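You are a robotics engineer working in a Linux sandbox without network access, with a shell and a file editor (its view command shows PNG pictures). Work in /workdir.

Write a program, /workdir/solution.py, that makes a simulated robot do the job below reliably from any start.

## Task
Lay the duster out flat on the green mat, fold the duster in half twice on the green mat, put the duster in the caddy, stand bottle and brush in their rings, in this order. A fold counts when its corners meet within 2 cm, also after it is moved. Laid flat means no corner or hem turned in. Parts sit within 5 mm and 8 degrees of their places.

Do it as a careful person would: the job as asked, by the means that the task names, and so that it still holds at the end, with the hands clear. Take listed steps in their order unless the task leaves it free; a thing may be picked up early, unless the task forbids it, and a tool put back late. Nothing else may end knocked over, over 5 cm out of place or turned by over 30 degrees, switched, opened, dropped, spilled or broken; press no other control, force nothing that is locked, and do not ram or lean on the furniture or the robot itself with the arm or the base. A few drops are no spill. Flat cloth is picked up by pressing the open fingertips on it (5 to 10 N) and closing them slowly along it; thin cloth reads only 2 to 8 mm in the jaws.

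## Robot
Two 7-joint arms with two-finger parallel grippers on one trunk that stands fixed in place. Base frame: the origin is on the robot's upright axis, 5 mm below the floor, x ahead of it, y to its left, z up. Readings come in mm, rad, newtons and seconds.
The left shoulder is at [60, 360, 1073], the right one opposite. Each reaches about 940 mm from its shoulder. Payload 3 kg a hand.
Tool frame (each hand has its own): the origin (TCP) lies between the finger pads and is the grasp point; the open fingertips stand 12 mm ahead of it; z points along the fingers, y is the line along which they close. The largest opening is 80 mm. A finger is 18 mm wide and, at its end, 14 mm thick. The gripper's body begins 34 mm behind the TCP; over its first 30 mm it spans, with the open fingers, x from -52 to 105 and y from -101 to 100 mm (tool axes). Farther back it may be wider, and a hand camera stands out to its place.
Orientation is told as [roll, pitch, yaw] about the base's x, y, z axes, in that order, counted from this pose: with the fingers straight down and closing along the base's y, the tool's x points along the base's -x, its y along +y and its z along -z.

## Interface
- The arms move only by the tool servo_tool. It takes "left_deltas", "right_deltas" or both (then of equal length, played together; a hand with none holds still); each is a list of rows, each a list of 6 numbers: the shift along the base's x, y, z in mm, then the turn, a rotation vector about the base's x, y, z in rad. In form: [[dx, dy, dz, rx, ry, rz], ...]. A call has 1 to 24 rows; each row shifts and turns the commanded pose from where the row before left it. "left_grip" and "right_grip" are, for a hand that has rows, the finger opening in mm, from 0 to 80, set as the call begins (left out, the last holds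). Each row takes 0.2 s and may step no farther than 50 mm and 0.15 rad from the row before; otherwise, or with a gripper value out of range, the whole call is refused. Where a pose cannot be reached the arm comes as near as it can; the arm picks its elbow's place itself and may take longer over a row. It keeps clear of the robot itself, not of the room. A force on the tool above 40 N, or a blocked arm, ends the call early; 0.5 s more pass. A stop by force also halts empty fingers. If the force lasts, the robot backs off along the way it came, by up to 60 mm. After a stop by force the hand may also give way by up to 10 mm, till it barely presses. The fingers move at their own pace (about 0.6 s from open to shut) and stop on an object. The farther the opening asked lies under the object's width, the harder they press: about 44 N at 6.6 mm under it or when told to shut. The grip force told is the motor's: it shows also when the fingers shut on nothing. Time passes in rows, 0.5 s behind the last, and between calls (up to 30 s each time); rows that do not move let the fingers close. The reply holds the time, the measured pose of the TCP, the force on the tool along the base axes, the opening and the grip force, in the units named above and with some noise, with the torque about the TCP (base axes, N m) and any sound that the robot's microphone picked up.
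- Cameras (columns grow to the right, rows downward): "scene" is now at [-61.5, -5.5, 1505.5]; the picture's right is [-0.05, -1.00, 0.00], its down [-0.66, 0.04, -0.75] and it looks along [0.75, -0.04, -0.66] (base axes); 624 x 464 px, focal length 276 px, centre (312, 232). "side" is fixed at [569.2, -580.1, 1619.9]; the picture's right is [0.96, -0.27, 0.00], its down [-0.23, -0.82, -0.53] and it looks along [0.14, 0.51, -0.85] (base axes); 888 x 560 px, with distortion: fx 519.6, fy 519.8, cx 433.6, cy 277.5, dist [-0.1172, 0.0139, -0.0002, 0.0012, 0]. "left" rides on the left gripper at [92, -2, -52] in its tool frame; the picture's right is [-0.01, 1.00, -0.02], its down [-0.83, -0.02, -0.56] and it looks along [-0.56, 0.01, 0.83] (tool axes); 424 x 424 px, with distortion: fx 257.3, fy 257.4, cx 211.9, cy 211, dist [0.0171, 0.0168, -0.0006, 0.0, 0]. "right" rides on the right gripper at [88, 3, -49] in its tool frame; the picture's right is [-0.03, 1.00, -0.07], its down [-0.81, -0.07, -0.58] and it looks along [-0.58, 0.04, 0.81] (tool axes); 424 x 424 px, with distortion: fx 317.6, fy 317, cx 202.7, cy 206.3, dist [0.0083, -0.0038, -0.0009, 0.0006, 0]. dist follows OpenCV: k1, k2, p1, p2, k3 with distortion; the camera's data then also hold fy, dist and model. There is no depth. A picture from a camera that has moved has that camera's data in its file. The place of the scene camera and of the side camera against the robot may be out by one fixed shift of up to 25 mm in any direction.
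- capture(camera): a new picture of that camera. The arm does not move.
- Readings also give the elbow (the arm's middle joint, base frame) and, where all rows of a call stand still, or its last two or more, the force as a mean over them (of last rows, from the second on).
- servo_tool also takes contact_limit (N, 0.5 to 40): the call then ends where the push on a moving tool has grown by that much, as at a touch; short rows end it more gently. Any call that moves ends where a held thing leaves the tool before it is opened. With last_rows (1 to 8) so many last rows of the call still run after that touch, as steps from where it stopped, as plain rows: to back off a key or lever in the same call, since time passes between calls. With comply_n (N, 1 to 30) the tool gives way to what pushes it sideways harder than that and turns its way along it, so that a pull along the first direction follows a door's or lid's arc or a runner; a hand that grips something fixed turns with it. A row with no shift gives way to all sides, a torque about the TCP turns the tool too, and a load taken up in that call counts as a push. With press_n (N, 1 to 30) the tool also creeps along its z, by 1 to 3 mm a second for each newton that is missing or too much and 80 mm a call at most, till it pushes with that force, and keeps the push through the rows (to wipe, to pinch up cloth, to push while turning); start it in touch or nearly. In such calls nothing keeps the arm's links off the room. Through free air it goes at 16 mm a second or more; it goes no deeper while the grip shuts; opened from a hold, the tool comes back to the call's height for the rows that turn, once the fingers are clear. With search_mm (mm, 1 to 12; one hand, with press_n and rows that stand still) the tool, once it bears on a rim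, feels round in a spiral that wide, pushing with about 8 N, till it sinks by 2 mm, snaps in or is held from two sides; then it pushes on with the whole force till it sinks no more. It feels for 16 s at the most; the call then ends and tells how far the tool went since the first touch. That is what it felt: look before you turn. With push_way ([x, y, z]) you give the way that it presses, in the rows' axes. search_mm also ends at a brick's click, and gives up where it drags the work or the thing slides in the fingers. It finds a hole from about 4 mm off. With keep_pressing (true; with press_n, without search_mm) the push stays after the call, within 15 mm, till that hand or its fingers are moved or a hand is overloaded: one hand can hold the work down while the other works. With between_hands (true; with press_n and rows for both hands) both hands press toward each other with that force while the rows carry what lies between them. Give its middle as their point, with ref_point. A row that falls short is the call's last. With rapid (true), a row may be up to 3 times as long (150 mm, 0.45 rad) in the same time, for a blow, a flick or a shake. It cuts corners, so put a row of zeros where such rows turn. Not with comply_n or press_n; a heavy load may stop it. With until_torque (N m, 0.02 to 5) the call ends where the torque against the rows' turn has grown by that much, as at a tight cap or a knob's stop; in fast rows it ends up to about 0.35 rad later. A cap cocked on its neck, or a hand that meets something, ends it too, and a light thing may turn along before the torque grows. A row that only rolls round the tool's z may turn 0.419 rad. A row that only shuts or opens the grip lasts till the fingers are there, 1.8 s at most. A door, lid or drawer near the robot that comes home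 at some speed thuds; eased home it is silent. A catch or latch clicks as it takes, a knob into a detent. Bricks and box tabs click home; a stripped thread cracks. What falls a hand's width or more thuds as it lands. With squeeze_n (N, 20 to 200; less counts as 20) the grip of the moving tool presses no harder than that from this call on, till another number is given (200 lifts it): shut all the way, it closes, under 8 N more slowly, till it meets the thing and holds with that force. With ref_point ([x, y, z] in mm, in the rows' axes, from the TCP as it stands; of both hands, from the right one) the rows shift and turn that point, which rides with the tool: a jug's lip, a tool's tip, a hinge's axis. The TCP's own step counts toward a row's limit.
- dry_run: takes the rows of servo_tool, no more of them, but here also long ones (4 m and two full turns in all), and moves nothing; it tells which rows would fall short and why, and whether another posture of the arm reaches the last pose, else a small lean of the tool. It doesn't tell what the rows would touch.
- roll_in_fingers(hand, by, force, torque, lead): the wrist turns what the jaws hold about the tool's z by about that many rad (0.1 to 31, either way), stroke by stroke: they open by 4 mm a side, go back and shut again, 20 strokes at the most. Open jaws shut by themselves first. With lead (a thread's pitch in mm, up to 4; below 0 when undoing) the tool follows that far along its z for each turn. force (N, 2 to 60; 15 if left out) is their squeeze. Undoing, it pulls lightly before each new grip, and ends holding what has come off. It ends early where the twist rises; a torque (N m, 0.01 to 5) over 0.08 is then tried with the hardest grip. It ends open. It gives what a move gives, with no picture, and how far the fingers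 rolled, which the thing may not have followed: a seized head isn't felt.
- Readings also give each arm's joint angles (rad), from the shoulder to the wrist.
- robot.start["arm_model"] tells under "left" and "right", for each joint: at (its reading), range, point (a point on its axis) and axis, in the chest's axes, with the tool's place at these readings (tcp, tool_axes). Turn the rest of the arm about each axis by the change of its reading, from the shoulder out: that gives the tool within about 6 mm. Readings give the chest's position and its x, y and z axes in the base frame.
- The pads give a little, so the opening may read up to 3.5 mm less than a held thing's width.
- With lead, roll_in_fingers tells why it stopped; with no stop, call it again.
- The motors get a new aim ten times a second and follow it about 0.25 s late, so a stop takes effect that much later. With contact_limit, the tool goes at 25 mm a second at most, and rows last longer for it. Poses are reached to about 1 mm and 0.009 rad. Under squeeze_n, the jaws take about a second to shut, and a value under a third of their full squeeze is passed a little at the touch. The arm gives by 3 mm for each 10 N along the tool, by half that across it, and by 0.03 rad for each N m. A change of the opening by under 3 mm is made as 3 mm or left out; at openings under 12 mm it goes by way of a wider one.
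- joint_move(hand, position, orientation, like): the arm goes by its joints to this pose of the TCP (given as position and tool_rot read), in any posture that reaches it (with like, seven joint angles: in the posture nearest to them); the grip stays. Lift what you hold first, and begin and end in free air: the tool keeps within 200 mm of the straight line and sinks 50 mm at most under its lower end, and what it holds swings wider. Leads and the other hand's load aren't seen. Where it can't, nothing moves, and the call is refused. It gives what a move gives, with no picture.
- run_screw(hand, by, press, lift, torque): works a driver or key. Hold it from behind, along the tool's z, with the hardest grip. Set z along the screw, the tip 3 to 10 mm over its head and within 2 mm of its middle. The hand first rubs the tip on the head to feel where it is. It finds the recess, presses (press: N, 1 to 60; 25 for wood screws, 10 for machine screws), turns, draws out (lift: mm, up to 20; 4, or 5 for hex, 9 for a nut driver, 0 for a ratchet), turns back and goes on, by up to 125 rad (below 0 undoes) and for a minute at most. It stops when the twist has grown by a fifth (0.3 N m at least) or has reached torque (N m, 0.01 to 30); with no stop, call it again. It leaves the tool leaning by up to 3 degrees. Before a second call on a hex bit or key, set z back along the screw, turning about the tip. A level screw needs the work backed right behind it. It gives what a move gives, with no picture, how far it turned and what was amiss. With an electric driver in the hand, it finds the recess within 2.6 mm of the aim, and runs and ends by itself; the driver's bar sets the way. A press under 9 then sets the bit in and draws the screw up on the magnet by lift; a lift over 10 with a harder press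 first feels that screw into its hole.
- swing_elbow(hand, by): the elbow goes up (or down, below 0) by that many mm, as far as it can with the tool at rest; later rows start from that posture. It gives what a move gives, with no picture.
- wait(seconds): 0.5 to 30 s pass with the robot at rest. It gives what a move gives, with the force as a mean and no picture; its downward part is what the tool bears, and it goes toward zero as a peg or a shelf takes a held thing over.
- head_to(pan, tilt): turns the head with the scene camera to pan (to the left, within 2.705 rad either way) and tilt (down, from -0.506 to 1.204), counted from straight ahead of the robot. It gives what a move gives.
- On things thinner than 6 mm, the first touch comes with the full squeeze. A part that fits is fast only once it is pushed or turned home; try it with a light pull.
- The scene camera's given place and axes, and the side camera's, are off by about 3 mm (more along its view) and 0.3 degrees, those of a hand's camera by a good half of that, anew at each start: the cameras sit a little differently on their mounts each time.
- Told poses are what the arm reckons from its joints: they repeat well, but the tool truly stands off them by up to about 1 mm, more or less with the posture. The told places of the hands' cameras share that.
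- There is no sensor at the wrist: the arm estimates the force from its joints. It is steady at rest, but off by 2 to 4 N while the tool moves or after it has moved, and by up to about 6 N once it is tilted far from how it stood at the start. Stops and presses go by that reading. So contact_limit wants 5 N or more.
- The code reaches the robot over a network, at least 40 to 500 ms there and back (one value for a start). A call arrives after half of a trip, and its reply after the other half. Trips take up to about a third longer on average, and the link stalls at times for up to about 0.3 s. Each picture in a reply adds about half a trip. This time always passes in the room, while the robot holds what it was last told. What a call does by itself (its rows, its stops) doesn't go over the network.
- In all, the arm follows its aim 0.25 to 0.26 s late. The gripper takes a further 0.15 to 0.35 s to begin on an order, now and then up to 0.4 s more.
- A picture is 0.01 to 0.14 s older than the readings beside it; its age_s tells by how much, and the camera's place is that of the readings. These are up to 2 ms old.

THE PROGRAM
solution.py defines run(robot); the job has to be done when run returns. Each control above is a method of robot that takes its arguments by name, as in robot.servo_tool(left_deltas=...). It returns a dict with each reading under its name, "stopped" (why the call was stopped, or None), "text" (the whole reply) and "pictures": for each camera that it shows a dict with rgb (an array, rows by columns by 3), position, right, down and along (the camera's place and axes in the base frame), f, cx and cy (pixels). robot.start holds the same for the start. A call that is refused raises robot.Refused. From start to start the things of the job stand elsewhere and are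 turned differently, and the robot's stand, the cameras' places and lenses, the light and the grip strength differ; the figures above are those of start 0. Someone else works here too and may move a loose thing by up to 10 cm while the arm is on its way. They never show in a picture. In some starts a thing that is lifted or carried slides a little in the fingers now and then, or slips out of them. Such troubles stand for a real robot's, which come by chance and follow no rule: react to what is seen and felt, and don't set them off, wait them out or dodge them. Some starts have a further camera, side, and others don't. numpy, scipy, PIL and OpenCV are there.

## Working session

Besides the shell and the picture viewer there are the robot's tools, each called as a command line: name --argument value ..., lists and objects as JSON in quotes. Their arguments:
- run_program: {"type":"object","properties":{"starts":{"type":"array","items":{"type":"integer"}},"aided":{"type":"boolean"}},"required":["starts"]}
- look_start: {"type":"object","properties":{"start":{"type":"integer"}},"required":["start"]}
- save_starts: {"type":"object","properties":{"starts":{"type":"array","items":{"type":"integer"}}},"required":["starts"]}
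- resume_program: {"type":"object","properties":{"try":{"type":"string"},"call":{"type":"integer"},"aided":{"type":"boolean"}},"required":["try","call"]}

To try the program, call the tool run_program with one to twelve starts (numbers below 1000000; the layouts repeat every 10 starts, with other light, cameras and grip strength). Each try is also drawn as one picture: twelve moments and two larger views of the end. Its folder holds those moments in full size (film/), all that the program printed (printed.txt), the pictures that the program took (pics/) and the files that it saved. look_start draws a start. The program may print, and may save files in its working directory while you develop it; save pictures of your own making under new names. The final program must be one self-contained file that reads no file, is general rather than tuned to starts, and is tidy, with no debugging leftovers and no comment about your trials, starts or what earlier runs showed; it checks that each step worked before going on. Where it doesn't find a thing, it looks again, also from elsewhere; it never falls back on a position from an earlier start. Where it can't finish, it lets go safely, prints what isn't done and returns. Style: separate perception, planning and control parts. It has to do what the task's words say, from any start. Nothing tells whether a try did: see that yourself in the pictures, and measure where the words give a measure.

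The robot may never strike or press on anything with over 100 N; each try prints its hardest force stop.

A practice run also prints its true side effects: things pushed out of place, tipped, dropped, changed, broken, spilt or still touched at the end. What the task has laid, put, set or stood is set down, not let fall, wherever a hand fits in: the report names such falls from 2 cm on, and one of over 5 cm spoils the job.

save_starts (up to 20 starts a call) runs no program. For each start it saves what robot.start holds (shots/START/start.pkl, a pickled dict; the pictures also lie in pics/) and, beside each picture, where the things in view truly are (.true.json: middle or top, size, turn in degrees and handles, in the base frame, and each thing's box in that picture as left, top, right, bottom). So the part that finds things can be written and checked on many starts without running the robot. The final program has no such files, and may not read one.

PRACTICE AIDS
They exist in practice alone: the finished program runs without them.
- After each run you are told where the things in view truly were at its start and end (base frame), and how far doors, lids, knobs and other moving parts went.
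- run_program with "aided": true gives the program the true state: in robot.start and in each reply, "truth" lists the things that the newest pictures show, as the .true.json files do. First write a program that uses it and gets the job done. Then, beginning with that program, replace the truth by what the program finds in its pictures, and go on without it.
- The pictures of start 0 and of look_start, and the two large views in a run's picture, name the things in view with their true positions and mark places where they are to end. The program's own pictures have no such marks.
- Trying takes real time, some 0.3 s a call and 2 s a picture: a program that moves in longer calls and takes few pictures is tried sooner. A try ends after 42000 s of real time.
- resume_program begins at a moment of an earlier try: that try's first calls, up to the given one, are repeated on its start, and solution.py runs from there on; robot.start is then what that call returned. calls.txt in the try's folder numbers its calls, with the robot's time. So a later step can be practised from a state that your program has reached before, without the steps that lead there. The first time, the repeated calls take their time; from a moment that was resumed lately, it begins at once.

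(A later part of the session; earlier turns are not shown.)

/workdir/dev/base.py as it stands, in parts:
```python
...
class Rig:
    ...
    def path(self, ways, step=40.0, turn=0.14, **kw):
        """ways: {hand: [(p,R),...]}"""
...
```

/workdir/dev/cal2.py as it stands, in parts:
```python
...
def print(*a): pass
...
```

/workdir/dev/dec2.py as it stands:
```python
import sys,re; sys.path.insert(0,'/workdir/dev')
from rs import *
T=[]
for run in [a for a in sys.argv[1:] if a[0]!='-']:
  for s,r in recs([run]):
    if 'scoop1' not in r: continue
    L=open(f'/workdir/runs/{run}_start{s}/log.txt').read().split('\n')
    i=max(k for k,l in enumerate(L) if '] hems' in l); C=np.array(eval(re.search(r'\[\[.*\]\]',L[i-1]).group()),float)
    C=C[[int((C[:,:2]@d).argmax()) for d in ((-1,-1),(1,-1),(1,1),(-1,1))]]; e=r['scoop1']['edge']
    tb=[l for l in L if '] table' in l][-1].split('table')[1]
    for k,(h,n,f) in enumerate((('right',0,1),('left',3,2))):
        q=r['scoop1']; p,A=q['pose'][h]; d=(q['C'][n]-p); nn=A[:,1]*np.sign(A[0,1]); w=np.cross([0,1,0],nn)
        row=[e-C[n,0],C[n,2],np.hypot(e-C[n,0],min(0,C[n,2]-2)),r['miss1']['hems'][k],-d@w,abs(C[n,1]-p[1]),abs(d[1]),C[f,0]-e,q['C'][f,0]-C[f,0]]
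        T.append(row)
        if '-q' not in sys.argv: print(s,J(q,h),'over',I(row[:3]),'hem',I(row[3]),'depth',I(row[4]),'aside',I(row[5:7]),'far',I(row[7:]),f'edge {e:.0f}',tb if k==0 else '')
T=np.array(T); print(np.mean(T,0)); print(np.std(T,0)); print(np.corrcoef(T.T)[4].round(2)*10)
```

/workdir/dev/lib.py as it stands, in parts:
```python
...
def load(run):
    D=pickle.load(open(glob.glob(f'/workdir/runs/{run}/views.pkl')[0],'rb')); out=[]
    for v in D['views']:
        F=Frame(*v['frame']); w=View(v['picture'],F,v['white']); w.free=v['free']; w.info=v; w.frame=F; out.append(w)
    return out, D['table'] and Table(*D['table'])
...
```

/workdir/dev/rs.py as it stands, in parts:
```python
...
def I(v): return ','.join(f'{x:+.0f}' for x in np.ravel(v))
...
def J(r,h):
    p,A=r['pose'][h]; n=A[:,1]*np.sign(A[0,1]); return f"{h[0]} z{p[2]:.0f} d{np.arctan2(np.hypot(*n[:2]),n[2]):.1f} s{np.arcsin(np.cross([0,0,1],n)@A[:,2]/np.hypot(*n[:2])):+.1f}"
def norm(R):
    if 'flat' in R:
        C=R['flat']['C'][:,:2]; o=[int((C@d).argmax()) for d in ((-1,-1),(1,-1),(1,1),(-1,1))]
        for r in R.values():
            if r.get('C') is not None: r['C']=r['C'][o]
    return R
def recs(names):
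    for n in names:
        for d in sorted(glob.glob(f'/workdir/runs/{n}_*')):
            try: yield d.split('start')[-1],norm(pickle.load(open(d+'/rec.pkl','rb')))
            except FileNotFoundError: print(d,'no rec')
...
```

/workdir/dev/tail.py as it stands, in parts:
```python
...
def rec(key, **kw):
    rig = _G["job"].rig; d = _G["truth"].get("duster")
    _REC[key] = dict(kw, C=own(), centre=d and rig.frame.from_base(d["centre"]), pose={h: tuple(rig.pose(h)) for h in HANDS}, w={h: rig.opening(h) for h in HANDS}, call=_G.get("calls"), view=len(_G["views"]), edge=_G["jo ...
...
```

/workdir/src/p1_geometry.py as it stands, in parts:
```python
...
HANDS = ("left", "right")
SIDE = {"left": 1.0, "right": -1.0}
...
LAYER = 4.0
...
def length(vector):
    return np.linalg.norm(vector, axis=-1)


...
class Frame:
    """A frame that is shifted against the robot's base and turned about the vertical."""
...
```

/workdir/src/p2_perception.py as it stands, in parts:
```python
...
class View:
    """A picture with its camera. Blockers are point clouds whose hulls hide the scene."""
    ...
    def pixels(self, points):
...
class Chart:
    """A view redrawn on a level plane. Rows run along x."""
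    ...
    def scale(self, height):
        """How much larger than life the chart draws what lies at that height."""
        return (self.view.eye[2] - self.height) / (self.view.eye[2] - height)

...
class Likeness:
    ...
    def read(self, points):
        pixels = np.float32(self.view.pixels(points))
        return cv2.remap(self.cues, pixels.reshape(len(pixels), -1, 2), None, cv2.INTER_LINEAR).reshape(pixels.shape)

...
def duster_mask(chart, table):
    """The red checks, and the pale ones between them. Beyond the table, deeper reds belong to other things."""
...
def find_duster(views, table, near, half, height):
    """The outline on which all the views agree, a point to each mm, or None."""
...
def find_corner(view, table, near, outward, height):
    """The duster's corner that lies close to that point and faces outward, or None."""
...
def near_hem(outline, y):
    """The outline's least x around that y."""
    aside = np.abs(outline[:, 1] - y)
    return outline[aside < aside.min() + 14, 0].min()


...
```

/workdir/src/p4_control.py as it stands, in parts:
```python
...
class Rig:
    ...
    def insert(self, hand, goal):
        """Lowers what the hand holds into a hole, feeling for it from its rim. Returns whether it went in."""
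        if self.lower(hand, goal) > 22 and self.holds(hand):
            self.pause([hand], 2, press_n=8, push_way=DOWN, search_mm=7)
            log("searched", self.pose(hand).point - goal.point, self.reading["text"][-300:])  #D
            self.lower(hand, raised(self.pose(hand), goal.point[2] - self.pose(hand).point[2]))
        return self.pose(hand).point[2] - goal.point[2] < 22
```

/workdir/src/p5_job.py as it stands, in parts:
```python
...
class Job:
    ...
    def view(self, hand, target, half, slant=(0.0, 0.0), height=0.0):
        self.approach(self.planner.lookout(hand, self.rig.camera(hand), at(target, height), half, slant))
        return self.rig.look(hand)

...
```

```bash
cd /workdir; sed -i "s/; C=np.array(eval(re.search(r'\\\\\[\\\\\[.\*\\\\\]\\\\\]',L\[i-1\])/; i=max(k for k in range(i) if 'TRUE v' in L[k])+1; C=np.array(eval(re.search(r'\\\\[\\\\[.*\\\\]\\\\]',L[i-1])/" dev/dec2.py; python dev/dec2.py 050 051
```

```text
130 r z37 d0.7 s-0.2 over +23,-10,+26 hem -28 depth +14 aside +32,+29 far +286,+0 edge -209  [-209.51541189970013, -208.69995593717684] [178. 209.]
130 l z38 d0.7 s+0.0 over +23,-5,+24 hem -25 depth +14 aside +25,+15 far +288,+0 edge -209 
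131 r z38 d0.7 s-0.2 over +20,-6,+21 hem -23 depth +13 aside +29,+19 far +291,+0 edge -210  [-210.79413188502744, -209.45813453863812] [180. 210.]
131 l z37 d0.7 s+0.0 over +15,+2,+15 hem -19 depth +5 aside +37,+34 far +299,-0 edge -210 
132 r z38 d0.7 s-0.2 over +19,-6,+21 hem -28 depth +10 aside +24,+17 far +288,-0 edge -211  [-210.51199566225142, -211.1361036069871] [181.  210.2]
132 l z39 d0.7 s+0.0 over +13,+1,+13 hem -22 depth +5 aside +36,+31 far +297,+0 edge -211 
133 r z39 d0.7 s+0.2 over +23,-17,+30 hem -27 depth +19 aside +31,+24 far +286,+0 edge -209  [-210.28926589782063, -207.38162932374632] [179.5 211. ]
133 l z39 d0.7 s-0.2 over +20,-5,+21 hem -25 depth +13 aside +33,+27 far +294,-0 edge -209 
134 r z38 d0.7 s-0.2 over +16,-11,+20 hem -23 depth +9 aside +22,+14 far +287,+0 edge -209  [-209.9293488643637, -208.645324752465] [179.5 210. ]
134 l z38 d0.7 s-0.0 over +18,-2,+18 hem -20 depth +10 aside +39,+34 far +295,-0 edge -209 
135 r z38 d0.7 s+0.2 over +20,-1,+20 hem -22 depth +9 aside +34,+27 far +296,+0 edge -209  [-208.60761914665983, -209.8421224279643] [179. 209.]
135 l z38 d0.7 s+0.0 over +18,-9,+21 hem -20 depth +8 aside +28,+24 far +293,-0 edge -209 
136 r z38 d0.7 s-0.2 over +23,-4,+24 hem -26 depth +12 aside +35,+30 far +293,+0 edge -210  [-207.17074743030227, -212.1764448033985] [182. 209.]
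136 l z38 d0.7 s+0.0 over +14,+0,+14 hem -19 depth +7 aside +27,+19 far +299,+0 edge -210 
137 r z39 d0.7 s-0.2 over +22,-8,+24 hem -26 depth +15 aside +29,+19 far +288,-0 edge -209  [-209.17748652137152, -208.64509612273795] [179.5 211. ]
137 l z38 d0.7 s+0.0 over +18,-2,+19 hem -22 depth +11 aside +36,+30 far +295,+0 edge -209 
138 r z38 d0.7 s-0.2 over +22,-4,+23 hem -26 depth +13 aside +35,+27 far +291,+0 edge -210  [-208.3793830727919, -212.1400162964913] [180.5 210. ]
138 l z38 d0.7 s+0.0 over +15,-1,+15 hem -22 depth +7 aside +32,+26 far +297,-0 edge -210 
139 r z39 d0.7 s-0.2 over +16,-33,+39 hem -15 depth +15 aside +36,+24 far +274,+0 edge -210  [-209.644820902801, -209.8236443456645] [179.  209.5]
139 l z38 d0.7 s-0.0 over +21,-33,+41 hem -17 depth -0 aside +26,+16 far +270,-0 edge -210 
140 r z39 d0.7 s+0.4 over +17,-6,+19 hem -25 depth +8 aside +31,+23 far +294,-0 edge -211  [-210.01940199647743, -211.26269680437957] [181. 211.]
140 l z38 d0.7 s+0.0 over +18,-3,+19 hem -24 depth +10 aside +32,+27 far +291,+0 edge -211 
141 r z38 d0.7 s-0.2 over +23,-7,+25 hem -25 depth +14 aside +28,+21 far +290,-0 edge -210  [-207.39973111132943, -212.39250159932044] [182. 211.]
141 l z39 d0.7 s+0.0 over +16,+1,+16 hem -20 depth +8 aside +35,+30 far +297,+0 edge -210 
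142 r z38 d0.7 s-0.2 over +17,-6,+19 hem -25 depth +10 aside +29,+22 far +288,-0 edge -208  [-207.71542806620417, -208.5052798759549] [178.5 208.5]
142 l z37 d0.7 s+0.0 over +20,+0,+20 hem -23 depth +13 aside +32,+27 far +292,+0 edge -208 
143 r z38 d0.7 s+0.2 over +21,-12,+25 hem -25 depth +16 aside +37,+28 far +287,+0 edge -211  [-209.73721028819045, -211.7356522406858] [181. 210.]
143 l z38 d0.7 s-0.2 over +17,-2,+18 hem -20 depth +9 aside +30,+21 far +299,-0 edge -211 
144 r z38 d0.7 s-0.2 over +9,-12,+17 hem -24 depth +2 aside +29,+25 far +289,+0 edge -212  [-209.71025035223852, -213.55943337368973] [182.5 214.5]
144 l z37 d0.7 s+0.0 over +15,-1,+16 hem -21 depth +13 aside +32,+22 far +299,-0 edge -212 
145 r z39 d0.7 s+0.2 over +19,-16,+26 hem -27 depth +17 aside +32,+23 far +287,+0 edge -209  [-209.28871804077409, -209.6985181414056] [178.8 208.2]
145 l z39 d0.7 s+0.0 over +23,-10,+26 hem -25 depth +18 aside +33,+24 far +284,+0 edge -209 
146 r z39 d0.7 s-0.2 over +22,-8,+24 hem -24 depth +13 aside +28,+22 far +290,-0 edge -210  [-212.63489818630774, -208.1751568190514] [182. 211.]
146 l z36 d0.7 s-0.0 over +23,-6,+24 hem -24 depth +16 aside +31,+27 far +288,+0 edge -210 
147 r z38 d0.7 s-0.2 over +24,-6,+25 hem -25 depth +14 aside +34,+28 far +292,+0 edge -209  [-209.27228789337977, -209.4736918134512] [179. 209.]
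147 l z38 d0.7 s-0.0 over +24,-3,+24 hem -23 depth +16 aside +32,+22 far +289,+0 edge -209 
148 r z38 d0.7 s-0.2 over +22,-10,+25 hem -24 depth +12 aside +33,+29 far +290,-0 edge -210  [-210.03239852299527, -210.1806516399665] [180. 210.]
148 l z37 d0.7 s+0.0 over +19,-5,+20 hem -23 depth +12 aside +28,+21 far +293,+0 edge -210 
149 r z38 d0.7 s-0.2 over +20,-31,+39 hem -16 depth +17 aside +32,+20 far +270,+0 edge -208  [-208.10345461043502, -208.19183456253543] [178.  208.5]
149 l z38 d0.7 s-0.0 over +24,-17,+30 hem -18 depth +19 aside +32,+20 far +280,-0 edge -208 
[ 19.3  -7.8  22.6 -22.9  11.7  31.4  24.1 289.9   0. ]
[3.4 8.4 6.2 3.1 4.4 3.7 4.9 6.9 0.3]
[ 6.7 -2.   4.  -2.9 10.   1.3 -1.  -2.9  1.9]
```

```bash
cd /workdir; cat dev/lib.py; cat > dev/hv3.py <<'E'
import sys,pickle,cv2,numpy as np
sys.path.insert(0,'/workdir/dev')
from rs import norm
exec(open('/workdir/dev/lib.py').read())
ims=[]
for n in sys.argv[1:]:
    r=norm(pickle.load(open(f'/workdir/runs/{n}/rec.pkl','rb'))); V=pickle.load(open(f'/workdir/runs/{n}/views.pkl','rb'))['views']
    for v,c in zip(V[r['miss1']['view']-2:r['miss1']['view']],(0,3)):
        w=View(v['picture'],Frame(*v['frame']),v['white']); im=np.ascontiguousarray(v['picture']['rgb'][...,::-1]).copy()
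        for q in w.pixels(r['miss1']['C']): cv2.circle(im,tuple(int(x) for x in q),4,(255,255,0),1)
        ims.append(im)
cv2.imwrite('/workdir/tmp/hv.png',np.vstack([np.hstack(ims[0::2]),np.hstack(ims[1::2])]))
E
python dev/hv3.py 051_start141 051_start144 051_start145
```

```text
import os,sys,glob,pickle,time,builtins; os.chdir('/workdir/tmp')
exec("".join(open(f).read()+"\n" for f in sorted(glob.glob('/workdir/src/p*.py'))))
np.set_printoptions(precision=2,suppress=True,linewidth=220,legacy='1.25')
def log(*a):
    if '-v' in sys.argv: print('   ',*a)
def show(*a): pass
def load(run):
    D=pickle.load(open(glob.glob(f'/workdir/runs/{run}/views.pkl')[0],'rb')); out=[]
    for v in D['views']:
        F=Frame(*v['frame']); w=View(v['picture'],F,v['white']); w.free=v['free']; w.info=v; w.frame=F; out.append(w)
    return out, D['table'] and Table(*D['table'])
import json
def world(s):
    S=pickle.load(open(f'/workdir/shots/{s}/start.pkl','rb')); T={}
    for f in glob.glob(f'/workdir/shots/{s}/pics/*.true.json'):
        t=json.load(open(f))
        for x in (t.get('things',t) if isinstance(t,dict) else t): T[x['name']+('_top' if 'top' in x else '')]=x
    m=T['green mat_top']; F=Frame(m['top'],np.radians(m['yaw']+90))
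    P=Planner({h:Arm(S['arm_model'][h],S['chest position'],F) for h in HANDS},-210.)
    c=F.from_base(T['caddy']['centre'])[:2]; y=np.radians(T['caddy']['yaw']+90)-F.yaw
    C=Caddy(c,y,c-BAY_OFFSET*towards(y),[Ring(c+spin(RING_OFFSET*(1,k),y),r) for k,r in((1,30),(-1,26))]); P.note_caddy(C)
    parts={p:F.from_base(T[n]['centre'])[:2] for p,n in((BOTTLE,'shelf cleaner bottle'),(BRUSH,'round shelf brush'))}
    for p in parts: P.note_part(p,parts[p])
    return P,C,parts,F
def jaws(plan):
    z=plan.poses[0].axes[:,2]; e=plan.poses[-1].axes[:,2]
    return f"{plan.hand[0]} sk{np.arcsin(z[1]):+.1f} cam{'L' if plan.poses[0].axes[1,0]>0 else 'R'} dip{np.arctan2(-e[2],e[0]):.1f}"
```

View /workdir/tmp/hv.png

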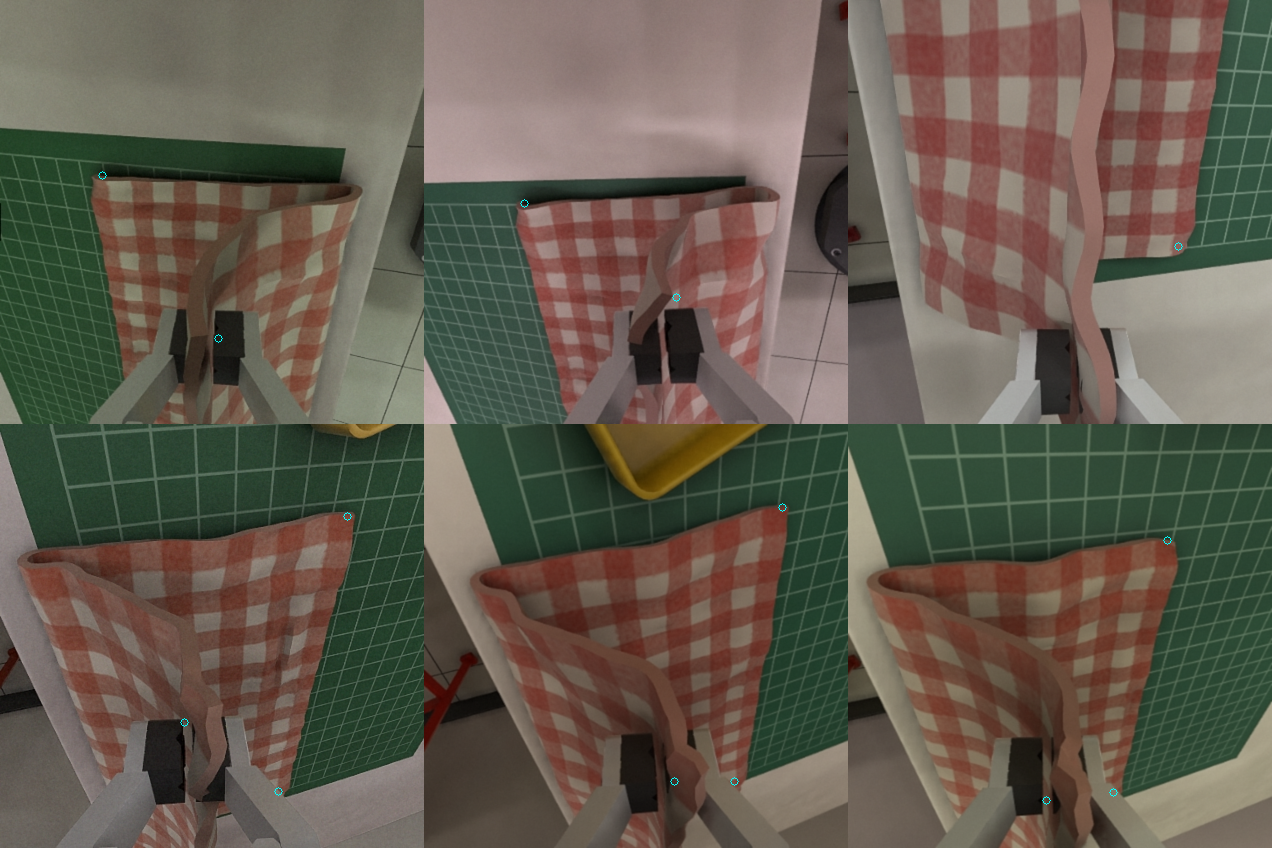

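```bash
cd /workdir; cat > dev/dec3.py <<'E'
import sys,re; sys.path.insert(0,'/workdir/dev')
from rs import recs,I,J
exec(open('/workdir/dev/lib.py').read())
T=[]; ims=[]
for run in [a for a in sys.argv[1:] if a[0]!='-']:
  for s,r in recs([run]):
    if 'fold1' not in r: continue
    V,table=load(f'{run}_start{s}'); k=r['scoop1']['view']-1
    while V[k].info['camera']!='right': k-=1
    v=V[k]; e=table.edge; q=r['scoop1']; ys={h:q['pose'][h][0][1] for h in HANDS}
    o=find_duster([v],table,np.array([e+75,np.mean(list(ys.values()))]),280.,LAYER)
    for k,(h,n,f) in enumerate((('right',0,1),('left',3,2))):
        p,A=q['pose'][h]; d=(q['C'][n]-p); nn=A[:,1]*np.sign(A[0,1]); w=np.cross([0,1,0],nn); sk=np.arcsin(np.cross([0,0,1],nn)@A[:,2]/np.hypot(*nn[:2]))
        pr,Ar=r['release1']['pose'][h]; nr=Ar[:,1]*np.sign(Ar[0,1]); dip=np.arctan2(np.hypot(*nr[:2]),nr[2])
        tx=r['fold1']['C'][n,0]-pr[0]-(r['fold1']['C'][f,0]-r['release1']['C'][f,0])
        T.append([int(s),k,e-near_hem(o,ys[h]),e-near_hem(o,ys[h]+SIDE[h]*18),-near_hem(o*(-1,1),ys[h]+SIDE[h]*10)-e,q['C'][f,0]-e,sk*SIDE[h],-d@w,dip,pr[2],tx])
np.save('/workdir/tmp/d3.npy',T)
E
python dev/dec3.py 047 048 050 051; cat > dev/dec4.py <<'E'
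import numpy as np
np.set_printoptions(precision=2,suppress=True,linewidth=200)
T=np.load('/workdir/tmp/d3.npy'); s,k,hem,hemc,far,fart,sk,depth,dip,z,tx=T.T
print(len(T),'far err',(far-fart).mean(),(far-fart).std(), 'far',np.sort(far).round()[:12])
ok=fart>279
def fit(y,name,**X):
    A=np.c_[np.ones(len(y)),*X.values()][ok]; c=np.linalg.lstsq(A,y[ok],rcond=None)[0]; print(name,list(X),c,'sd',y[ok].std().round(2),'->',(A@c-y[ok]).std().round(2))
for y,n,b in((depth,'depth',{}),(tx,'tx',dict(dip=1.9-dip,z=z-28,low=(dip<1.4)*(z<33)))):
    fit(y,n,k=k,sk=sk,**b); fit(y,n,hem=hem-24,k=k,sk=sk,**b); fit(y,n,hemc=hemc-24,k=k,sk=sk,**b); fit(y,n,far=far-294,k=k,sk=sk,**b); fit(y,n,hemc=hemc-24,far=far-294,k=k,sk=sk,**b)
fit(tx,'tx',depth=depth-11.6,dip=1.9-dip,z=z-28,low=(dip<1.4)*(z<33))
E
python dev/dec4.py
```

```text
/workdir/runs/048_start104 no rec
60 far err 0.6048245831146687 18.20338610714296 far [204. 234. 244. 254. 265. 266. 271. 271. 276. 279. 282. 282.]
depth ['k', 'sk'] [13.44 -1.79 -0.76] sd 4.03 -> 3.93
depth ['hem', 'k', 'sk'] [12.38  0.7   0.28 -2.42] sd 4.03 -> 3.66
depth ['hemc', 'k', 'sk'] [12.45  0.7  -0.15 -2.8 ] sd 4.03 -> 3.58
depth ['far', 'k', 'sk'] [13.26 -0.01 -1.56 -0.29] sd 4.03 -> 3.93
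depth ['hemc', 'far', 'k', 'sk'] [12.27  0.7  -0.01  0.09 -2.33] sd 4.03 -> 3.57
tx ['k', 'sk', 'dip', 'z', 'low'] [22.59 -1.41  1.47 22.85  0.32  3.54] sd 7.15 -> 3.25
tx ['hem', 'k', 'sk', 'dip', 'z', 'low'] [22.13  0.3  -0.02  0.74 20.55  0.36  4.74] sd 7.15 -> 3.2
tx ['hemc', 'k', 'sk', 'dip', 'z', 'low'] [22.05  0.37  0.34  0.39 19.42  0.38  4.92] sd 7.15 -> 3.15
tx ['far', 'k', 'sk', 'dip', 'z', 'low'] [22.24 -0.02 -1.03  2.51 22.89  0.34  3.54] sd 7.15 -> 3.23
tx ['hemc', 'far', 'k', 'sk', 'dip', 'z', 'low'] [21.71  0.37 -0.02  0.72  1.43 19.47  0.4   4.92] sd 7.15 -> 3.12
tx ['depth', 'dip', 'z', 'low'] [21.86  0.6  20.9   0.31  3.08] sd 7.15 -> 2.26
```

```bash
cd /workdir; for d in runs/047_* runs/049_* runs/050_* runs/051_*; do n=$(grep -c "\] hems" $d/log.txt); if [ $n -gt 1 ]; then echo $d; grep -B1 "\] hems" $d/log.txt | grep -v '^--' | cut -c13-130; fi; done
```

```text
runs/047_start110
 quad [-70.2 -45.9] -0.04 [323. 292. 315. 331.] [13.  0. 29. 10.] 34 0.96
 hems [-20.3 -27. ] [ 7.7 -4. ]
 quad [-71.9 -46.7] -0.04 [324. 292. 313. 326.] [15.  3. 30. 10.] 34 0.95
 hems [-25. -26.] [ 4.3 -2.4]
runs/047_start113
 quad [-67.5 -47.4] 0.01 [321. 242. 323. 350.] [16.  1.  1. 21.] 22 0.93
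 hems [-20. -24.] [ 14.6 -16. ]
 quad [-69.3 -48.6] 0.01 [322. 243. 320. 338.] [16.  2.  2. 19.] 21 0.91
 hems [-22.8 -25. ] [  8.3 -10.8]
runs/047_start116
 quad [-75.6 -39.2] -0.02 [319. 312. 310. 323.] [6. 0. 8. 6.] 15 0.98
 hems [-26. -31.] [ 2.8 -0.7]
 quad [-76.9 -39.9] -0.02 [321. 305. 309. 324.] [8. 0. 6. 5.] 17 0.97
 hems [-29. -31.] [ 4.3 -0.4]
 quad [-76.4 -39.8] -0.03 [321. 301. 309. 326.] [11.  1.  8.  7.] 20 0.97
 hems [-27. -30.] [ 6.6 -0.2]
runs/049_start120
 quad [-67.1 -33.6] -0.01 [322. 319. 312. 319.] [ 3.  5. 59. 11.] 82 0.92
 hems [-19.9 -23. ] [-0.7 -0.3]
 quad [-69.9 -33. ] 0.0 [319. 318. 312. 320.] [ 5.  5. 57. 11.] 79 0.92
 hems [-22. -24.] [-0.4 -1.3]
runs/049_start122
 quad [-70.2 -38.6] -0.0 [320. 320. 314. 318.] [ 4.  3.  3. 11.] 9 1.0
 hems [-21. -24.] [-2.6 -1.3]
 quad [-72.8 -37.1] -0.0 [320. 320. 313. 321.] [ 4.  4.  3. 10.] 8 1.0
 hems [-24. -26.] [ 0.4 -1.2]
runs/049_start124
 quad [-70.6 -47.2] -0.01 [324. 315. 309. 319.] [ 1.  6. 25. 11.] 37 0.97
 hems [-20. -25.] [-5.3 -5.2]
 quad [-72.9 -43.6] -0.02 [323. 314. 309. 321.] [ 4.  6. 26. 11.] 39 0.96
 hems [-22. -26.] [ 0.6 -1.8]
runs/049_start125
 quad [-68.  -36.5] -0.01 [315. 313. 316. 325.] [ 3.  2. 58. 11.] 57 0.94
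 hems [-18. -22.] [ 1.9 -4.1]
 quad [-70.9 -35.1] -0.0 [311. 315. 313. 319.] [ 3.  4. 54. 12.] 53 0.93
 hems [-20. -20.] [-0.4 -0.8]
 quad [-71.9 -34.9] 0.0 [307. 313. 299. 318.] [ 2.  4. 56. 15.] 51 0.9
 hems [-23.3 -13. ] [-1.1  0.3]
runs/049_start127
 quad [-70.5 -34.4] -0.02 [315. 315. 309. 317.] [ 3. 22. 15.  8.] 23 0.95
 hems [-20. -25.] [0.7 2.3]
 quad [-72.6 -34.4] -0.01 [311. 316. 309. 318.] [ 2. 21. 12.  9.] 19 0.95
 hems [-22. -25.] [-1.2  0.1]
runs/049_start129
 quad [-71.9 -35.1] -0.07 [344. 331. 268. 320.] [ 4. 29.  1. 10.] 29 0.95
 hems [-17.9 -23. ] [0.9 0. ]
 quad [-75.7 -34.9] -0.06 [344. 334. 265. 318.] [ 5. 31.  0.  9.] 24 0.95
 hems [-23. -24.] [-2.1 -0.9]
runs/050_start139
 quad [-72.2 -30.6] 0.01 [301. 316. 310. 319.] [6. 3. 4. 5.] 6 0.95
 hems [-18. -22.] [3.  2.5]
 quad [-73.2 -31.6] 0.03 [297. 318. 300. 318.] [6. 3. 5. 3.] 8 0.93
 hems [-22.  -16.9] [-1.   0.4]
 quad [-76.5 -31.8] 0.01 [291. 323. 290. 315.] [ 7.  4.  6. 11.] 8 0.91
 hems [-17. -15.] [-0.6  3.8]
runs/051_start146
   TRUE v13 [[-232, -187, -7], [80, -185, 3], [85, 127, 6], [-228, 126, -1]] open 1.0 top 10
 hems [-19. -25.] [6.5 1.5]
   TRUE v14 [[-232, -187, -8], [80, -184, 3], [78, 130, 6], [-233, 120, -6]] open 0.97 top 10
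 hems [-23.9 -24. ] [-0.5  1.5]
runs/051_start149
   TRUE v12 [[-229, -186, -25], [69, -187, 3], [76, 122, 6], [-230, 128, -7]] open 0.96 top 7
 hems [-20.9 -19. ] [4.5 4.5]
   TRUE v13 [[-228, -188, -31], [62, -191, 3], [72, 120, 6], [-232, 124, -17]] open 0.95 top 7
 hems [-18.2 -16. ] [0.5 0.5]
```

```bash
cd /workdir; cat > dev/dec5.py <<'E'
import sys; sys.path.insert(0,'/workdir/dev')
from rs import *
T=[]
for s,r in recs([a for a in sys.argv[1:] if a[0]!='-']):
    if 'fold2' not in r: continue
    h='right'; F1,S0,M,R,F=(r[x] for x in ('fold1','scoop2','miss2','release2','fold2'))
    def loc(q,n):
        p,A=q['pose'][h]; d=(q['C'][n]-p); nn=A[:,1]*np.sign(A[0,1]); w=np.cross([0,1,0],nn); return np.array([-d@w, d[1]])
    p=R['pose'][h][0]; pm=M['pose'][h][0]
    meas=pm[:2]+(190,58)+M['misses'][0]
    row=[F1['C'][0,0]-F1['C'][1,0],F1['C'][3,0]-F1['C'][2,0],*loc(S0,3),*loc(S0,2),*loc(R,3),*loc(R,2),*(meas-M['C'][[0,1],:2].mean(0)),*(meas-M['C'][[0,1],:2].max(0)),*(R['C']-M['C'])[[0,1],:2].mean(0),*(F['C']-R['C'])[[0,1],:2].mean(0),*(F['C'][[2,3]].mean(0)-p)[:2],*(F['C'][[2,3]].mean(0)-F['C'][[0,1]].mean(0))[:2],*(F['C'][0]-F['C'][1])[:2],*(F['C'][3]-F['C'][2])[:2]]
    T.append(row)
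    if '-q' not in sys.argv: print(s,J(R,h)[2:],'g',I(row[:2]),'sc',I(row[2:6]),'rel',I(row[6:10]),'err',I(row[10:12]),I(row[12:14]),'drag',I(row[14:16]),I(row[16:18]),'t-x',I(row[18:20]),'gap',I(row[20:22]),'01',I(row[22:24]),'32',I(row[24:]))
print(np.mean(T,0)); print(np.std(T,0))
E
python dev/dec5.py 047 050 051
```

```text
110 z42 d1.9 s-0.2 g -10,+0 sc +11,+53,+18,+52 rel +3,+52,+12,+54 err -3,+13 -6,+7 drag +7,-1 +1,+0 t-x +30,+55 gap +3,+13 01 +8,-11 32 +1,-2
111 z42 d1.7 s-0.2 g +11,-2 sc +8,+53,+8,+50 rel -3,+51,-3,+58 err +5,-2 +2,-7 drag +11,-1 +0,+0 t-x +30,+55 gap +4,-1 01 +7,+10 32 +6,-5
112 z43 d1.9 s-0.2 g +2,+6 sc +14,+58,+12,+46 rel +2,+61,+13,+55 err +0,+1 -1,-0 drag +13,+0 +1,+1 t-x +26,+63 gap -3,+8 01 +5,+3 32 +8,+5
113 z43 d1.9 s-0.2 g +1,-7 sc +16,+49,+20,+52 rel +13,+46,+19,+55 err +2,+3 +2,+3 drag +17,-1 +1,+0 t-x +35,+51 gap +3,+1 01 +4,+1 32 +6,-7
114 z40 d1.9 s-0.2 g +4,-0 sc +17,+54,+18,+48 rel +9,+55,+15,+56 err +4,+0 +4,-2 drag +10,+1 +3,+1 t-x +28,+58 gap +4,+1 01 +5,+8 32 +8,-3
115 z41 d1.9 s-0.2 g +5,-2 sc +9,+48,+14,+47 rel +7,+45,+12,+51 err +1,-1 +0,-4 drag +8,+1 +1,+1 t-x +26,+51 gap +4,-8 01 +4,+7 32 +6,-4
116 z44 d1.7 s-0.2 g +9,+2 sc +6,+59,+4,+49 rel -4,+63,+3,+57 err +4,+1 +1,-3 drag +12,+0 +0,+0 t-x +22,+61 gap -5,+8 01 +8,+8 32 +6,+5
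117 z43 d1.7 s-0.2 g +6,+5 sc +15,+54,+14,+40 rel +6,+58,+12,+52 err -3,+2 -7,-2 drag +6,+1 +0,+0 t-x +28,+57 gap -1,+3 01 +8,+6 32 +3,+4
118 z43 d1.7 s-0.2 g +8,+2 sc +16,+53,+10,+44 rel +7,+56,+10,+52 err -0,-1 -0,-5 drag +10,+0 +1,-0 t-x +30,+56 gap -0,+1 01 +3,+8 32 +11,+0
119 z41 d1.9 s-0.2 g +5,-1 sc +9,+49,+15,+46 rel +5,+48,+8,+53 err +3,+3 +0,+1 drag +11,+0 +0,+0 t-x +29,+48 gap +6,-4 01 +5,+4 32 +6,-3
130 z41 d1.7 s-0.2 g +1,+2 sc +14,+53,+18,+42 rel +6,+53,+15,+55 err -4,+6 -10,+5 drag +8,-0 +0,-0 t-x +36,+55 gap -0,+5 01 +13,-0 32 +2,-3
131 z42 d1.7 s-0.2 g +9,+1 sc +15,+55,+9,+47 rel +6,+55,+8,+52 err -1,+2 -2,-3 drag +10,-0 +0,+0 t-x +30,+57 gap -1,+4 01 +3,+9 32 +13,+3
132 z42 d1.9 s-0.2 g +2,-1 sc +7,+58,+7,+56 rel -3,+59,-2,+59 err +0,+3 -0,+1 drag +11,-0 +0,+0 t-x +19,+61 gap -6,+7 01 -0,+3 32 +5,+2
133 z42 d1.9 s-0.2 g +2,-1 sc +12,+57,+14,+47 rel +3,+57,+10,+58 err -3,+4 -7,+3 drag +4,+1 +0,+0 t-x +23,+58 gap -1,+5 01 +7,+1 32 +1,+0
134 z43 d1.9 s-0.2 g +7,+1 sc +6,+54,+1,+49 rel -1,+51,-3,+57 err +5,+3 +1,-1 drag +20,+1 -0,+0 t-x +24,+54 gap +2,-1 01 -7,+8 32 +13,-4
135 z43 d1.9 s-0.2 g -1,+4 sc +13,+54,+16,+46 rel +4,+55,+11,+53 err -0,+6 -4,+5 drag +0,+0 +1,+0 t-x +19,+57 gap +3,+7 01 +8,-1 32 +5,+1
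136 z46 d1.9 s-0.2 g -2,+4 sc +5,+55,+12,+44 rel -7,+58,+9,+47 err +11,-4 +4,-5 drag +7,-0 +0,+0 t-x +26,+58 gap +15,-1 01 +15,-4 32 -5,+7
137 z42 d1.7 s-0.2 g +8,+4 sc +12,+53,+10,+48 rel +5,+52,+6,+48 err -0,+1 -1,-3 drag +8,-0 +1,+0 t-x +30,+53 gap +2,-2 01 +3,+8 32 +11,+1
138 z42 d1.7 s-0.2 g +0,+2 sc +9,+56,+16,+48 rel +1,+56,+11,+52 err -2,+3 -7,+3 drag +1,+0 +0,+0 t-x +27,+54 gap +6,+0 01 +10,-1 32 +1,+6
139 z43 d1.9 s-0.2 g +2,+5 sc +5,+57,+12,+46 rel -11,+60,+8,+52 err +0,+2 -3,+1 drag +1,+0 +0,+0 t-x +18,+59 gap +4,+4 01 +6,+2 32 -3,+12
140 z41 d1.7 s-0.2 g +6,+1 sc +3,+54,+1,+49 rel -7,+51,-8,+55 err +3,-6 -1,-9 drag +8,+0 +0,+0 t-x +23,+53 gap +3,-12 01 +6,+4 32 +13,-1
141 z41 d1.5 s-0.2 g +19,+10 sc +11,+57,+12,+46 rel +1,+56,+9,+49 err +4,+11 -0,+2 drag +13,-2 +1,-0 t-x +32,+54 gap +1,+10 01 +9,+17 32 +11,+5
142 z42 d1.9 s-0.2 g +1,+5 sc +16,+54,+20,+44 rel +5,+56,+14,+48 err -2,+6 -4,+5 drag +0,-0 -0,+0 t-x +22,+57 gap +3,+4 01 +3,+2 32 +3,+6
143 z42 d1.9 s-0.2 g +1,-10 sc +1,+47,+9,+48 rel -6,+45,+4,+54 err +1,+1 -3,+1 drag +2,+0 +0,+0 t-x +21,+50 gap +8,-7 01 +10,+0 32 +1,-5
144 z43 d1.9 s-0.2 g -9,+8 sc +8,+53,+16,+47 rel +3,+53,+13,+50 err -5,+10 -8,+5 drag +0,+0 +2,+3 t-x +24,+53 gap +2,+2 01 +10,-5 32 -3,+5
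146 z42 d1.9 s-0.2 g +6,+3 sc +16,+55,+18,+47 rel +9,+56,+17,+54 err -1,+4 -3,+1 drag +13,-2 +0,+1 t-x +31,+59 gap -1,+6 01 +6,+5 32 +2,+1
147 z42 d1.7 s-0.2 g -1,+0 sc +9,+54,+14,+47 rel -2,+56,+12,+56 err -3,+8 -9,+7 drag +1,-0 +0,+0 t-x +26,+56 gap +1,+6 01 +12,-3 32 -1,+1
148 z43 d1.7 s-0.2 g -3,+7 sc +6,+54,+16,+45 rel -3,+56,+10,+48 err -6,+8 -12,+6 drag +0,+0 +1,+0 t-x +24,+55 gap -2,+4 01 +14,-4 32 -2,+7
149 z41 d1.9 s-0.2 g +6,+14 sc +9,+53,+15,+34 rel -3,+54,+12,+44 err +4,+2 -1,-1 drag +10,+2 +0,+0 t-x +26,+47 gap +6,-11 01 +11,+6 32 -2,+15
[ 3.3  2.1 10.3 54.  12.8 46.7  1.5 54.3  8.9 52.8  0.4  3.  -2.6  0.4  7.6 -0.1  0.5  0.3 26.4 55.3  2.1  1.8  6.7  3.1  4.3  1.6]
[5.7 4.7 4.3 2.9 5.  3.9 5.5 4.4 6.2 3.6 3.6 4.1 4.1 4.1 5.3 0.9 0.7 0.6 4.5 3.6 4.1 5.8 4.4 5.5 5.2 5.1]
```

```bash
cd /workdir; cat > dev/dec6.py <<'E'
import sys,re; sys.path.insert(0,'/workdir/dev')
from rs import recs,I,J
exec(open('/workdir/dev/lib.py').read())
def find_corner2(view, table, near, outward, height):
    chart = Chart(view, near, 80.0, 0.0, cell=0.5)
    points = chart.grid[duster_mask(chart, table) & chart.seen & (length(chart.grid - near) < 60)]
    tip = points[(points @ outward).argmax()]
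    corner = (points[length(points - tip) < 25] * outward).max(axis=0) * outward
    hidden = (corner - view.eye[:2]) * outward > 0
    return np.where(hidden, view.eye[:2] + (corner - view.eye[:2]) / chart.scale(height), corner)
T=[];U=[]
for run in [a for a in sys.argv[1:] if a[0]!='-']:
  for s,r in recs([run]):
    if 'fold2' not in r: continue
    V,table=load(f'{run}_start{s}'); M=r['miss2']; v=V[M['view']-1]; pm=M['pose']['right'][0]; e=pm[:2]+(190,58)
    c=find_corner2(v,table,e,np.array([1.,1]),12); C=M['C']; sl=(v.eye[:2]-c)/v.eye[2]
    row=[*(e+M['misses'][0]-C[[0,1],:2].mean(0)),*(c-C[[0,1],:2].mean(0)),c[0]-C[0,0],c[1]-C[1,1]]; T.append(row)
    o=f"{s} sl {sl.round(1)} old {I(row[:2])} new {I(row[2:4])} {I(row[4:])} 01 {I(C[0]-C[1])} ||"
    M=r['miss1']
    for k,(h,f) in enumerate((('right',1),('left',2))):
        v=V[M['view']-2+k]; C=M['C']; old=find_corner(v,table,C[f,:2],(1.,SIDE[h]),4.); c=find_corner2(v,table,C[f,:2],np.array([1.,SIDE[h]]),5)
        if old is None: continue
        row=[*((old-C[f,:2])*(1,SIDE[h])),*((c-C[f,:2])*(1,SIDE[h]))]; U.append(row); o+=f" {I(row[:2])} {I(row[2:])} z{C[f,2]:.0f}|"
    if '-q' not in sys.argv: print(o)
for X in (T,U): print(np.mean(X,0),np.std(X,0))
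E
python dev/dec6.py 047 050 051
```

```text
110 sl [0.  0.8] old -3,+13 new -2,+10 -5,+5 01 +6,-11,+17 || +5,+1 +9,-0 z3| +1,-1 +5,-0 z7|
111 sl [-0.1  0.8] old +5,-2 new +6,-4 +3,+1 01 +6,+10,+8 || +3,+0 +7,+1 z3| +1,-2 +4,-2 z6|
112 sl [-0.   0.8] old +0,+1 new +4,+0 +3,+2 01 +2,+3,+21 || +4,+2 +9,+0 z3| +5,-2 +9,-1 z8|
113 sl [0.  0.8] old +2,+3 new +4,+2 +3,+2 01 +2,+0,+17 || +2,+6 +7,+7 z3| +1,+0 +4,+0 z7|
114 sl [-0.   0.8] old +4,+0 new +7,-0 +7,+2 01 -1,+5,+27 || +4,-0 +11,-2 z2| -2,-1 -1,-0 z6|
115 sl [-0.   0.9] old +1,-1 new +6,-3 +5,-1 01 +2,+5,+19 || +5,+9 +10,+11 z2| +0,+1 +6,+2 z6|
116 sl [-0.1  0.9] old +4,+1 new +6,+0 +3,+4 01 +7,+8,+8 || +6,+2 +10,+2 z2| +2,-3 +8,-2 z4|
117 sl [0.  0.8] old -3,+2 new +3,+0 -0,+4 01 +7,+7,+12 || +2,-2 +6,-2 z2| +0,-4 +4,-3 z5|
118 sl [-0.   0.8] old -0,-1 new +2,-4 +2,-0 01 +1,+8,+13 || +4,+2 +9,+4 z3| +2,-1 +5,-0 z5|
119 sl [-0.   0.8] old +3,+3 new +8,+4 +6,+6 01 +4,+5,+7 || +3,-1 +9,-2 z2| +1,-3 +3,-4 z6|
130 sl [-0.   0.8] old -4,+6 new +8,+0 +2,+1 01 +12,+1,+10 || +6,-0 +8,+1 z2| +3,+2 +7,+4 z3|
131 sl [-0.   0.8] old -1,+2 new +1,-3 +1,+2 01 +1,+10,+8 || +5,-3 +10,-0 z3| +1,-1 +4,+1 z5|
132 sl [-0.   0.8] old +0,+3 new +2,+1 +3,+3 01 -1,+3,+12 || +5,+2 +12,+1 z3| +3,+2 +8,+4 z6|
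133 sl [-0.1  0.9] old -3,+4 new +4,+1 +1,+2 01 +7,+1,+9 || +2,+0 +6,+2 z3| +5,+1 +7,+2 z6|
134 sl [-0.1  0.8] old +5,+3 new +7,-0 +11,+4 01 -8,+8,+12 || +7,-3 +12,-2 z3| +3,+3 +6,+4 z4|
135 sl [-0.   0.8] old -0,+6 new +6,+1 +2,-0 01 +7,-2,+11 || +4,+1 +4,+1 z5| +2,+1 +5,+6 z4|
136 sl [-0.   0.8] old +11,-4 new +13,+1 +5,-1 01 +15,-3,+3 || +4,+3 +6,+3 z2| +3,-1 +6,+1 z4|
137 sl [-0.   0.9] old -0,+1 new +3,-1 +2,+3 01 +2,+8,+12 || +2,-0 +7,+1 z2| +2,-1 +5,+0 z5|
138 sl [-0.   0.8] old -2,+3 new +5,+3 +1,+3 01 +9,+0,+8 || +4,+1 +9,+4 z3| +4,+0 +7,+2 z5|
139 sl [-0.   0.8] old +0,+2 new +5,+2 +2,+3 01 +6,+2,+8 || +1,-0 +7,+1 z3| +5,-0 +7,-1 z7|
140 sl [-0.1  0.9] old +3,-6 new +6,-5 +3,-2 01 +6,+4,+6 || +3,+1 +8,+3 z3| +3,+1 +9,+3 z4|
141 sl [-0.   0.8] old +4,+11 new +6,+7 +3,+16 01 +7,+18,+9 || +8,+0 +13,-0 z2| +4,+2 +8,+3 z5|
142 sl [0.  0.8] old -2,+6 new +2,+5 +1,+6 01 +3,+2,+11 || +4,+1 +11,+1 z3| +3,-2 +8,+1 z6|
143 sl [-0.1  0.8] old +1,+1 new +9,+3 +4,+3 01 +9,+0,+7 || +6,+7 +13,+8 z4| +0,+1 +2,+2 z6|
144 sl [0.  0.8] old -5,+10 new -3,+6 -6,+2 01 +7,-8,+23 || +7,+2 +12,+2 z3| +5,+0 +8,+1 z6|
146 sl [0.  0.8] old -1,+4 new +5,+1 +3,+4 01 +4,+5,+14 || +8,-1 +12,+1 z3| +3,-2 +7,-1 z6|
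147 sl [-0.   0.8] old -3,+8 new +8,+3 +3,+2 01 +12,-3,+12 || +4,+1 +7,+2 z2| -0,-1 +4,+0 z5|
148 sl [-0.   0.8] old -6,+8 new +5,+3 -1,+1 01 +13,-5,+12 || +5,+1 +9,+4 z2| +2,+0 +5,+2 z5|
149 sl [-0.   0.8] old +4,+2 new +5,+1 +0,+3 01 +10,+6,+5 || +3,-2 +10,-0 z3| +8,-4 +10,-4 z6|
[0.42 3.03 4.95 1.19 2.26 2.71] [3.63 4.13 3.12 3.3  3.21 3.14]
[3.43 0.26 7.5  1.16] [2.1  2.32 2.85 2.74]
```

```bash
cd /workdir; for r in 6 12 18 35; do sed "s/tip) < 25/tip) < $r/" dev/dec6.py > tmp/d6.py; echo $r; python tmp/d6.py 047 050 051 -q; done
```

```text
6
[ 0.42  3.03  1.19 -1.81 -1.51 -0.29] [3.63 4.13 3.9  3.82 4.87 3.86]
[3.43 0.26 3.74 0.08] [2.1  2.32 2.05 2.76]
12
[ 0.42  3.03  2.67 -0.52 -0.03  1.01] [3.63 4.13 3.47 3.51 4.37 3.63]
[3.43 0.26 5.07 0.72] [2.1  2.32 2.26 2.68]
18
[0.42 3.03 3.85 0.53 1.16 2.06] [3.63 4.13 3.18 3.23 3.68 3.25]
[3.43 0.26 6.63 1.05] [2.1  2.32 2.59 2.72]
35
[0.42 3.03 5.95 1.7  3.25 3.23] [3.63 4.13 3.   3.3  3.04 3.17]
[3.43 0.26 7.62 1.41] [2.1  2.32 2.82 2.74]
```

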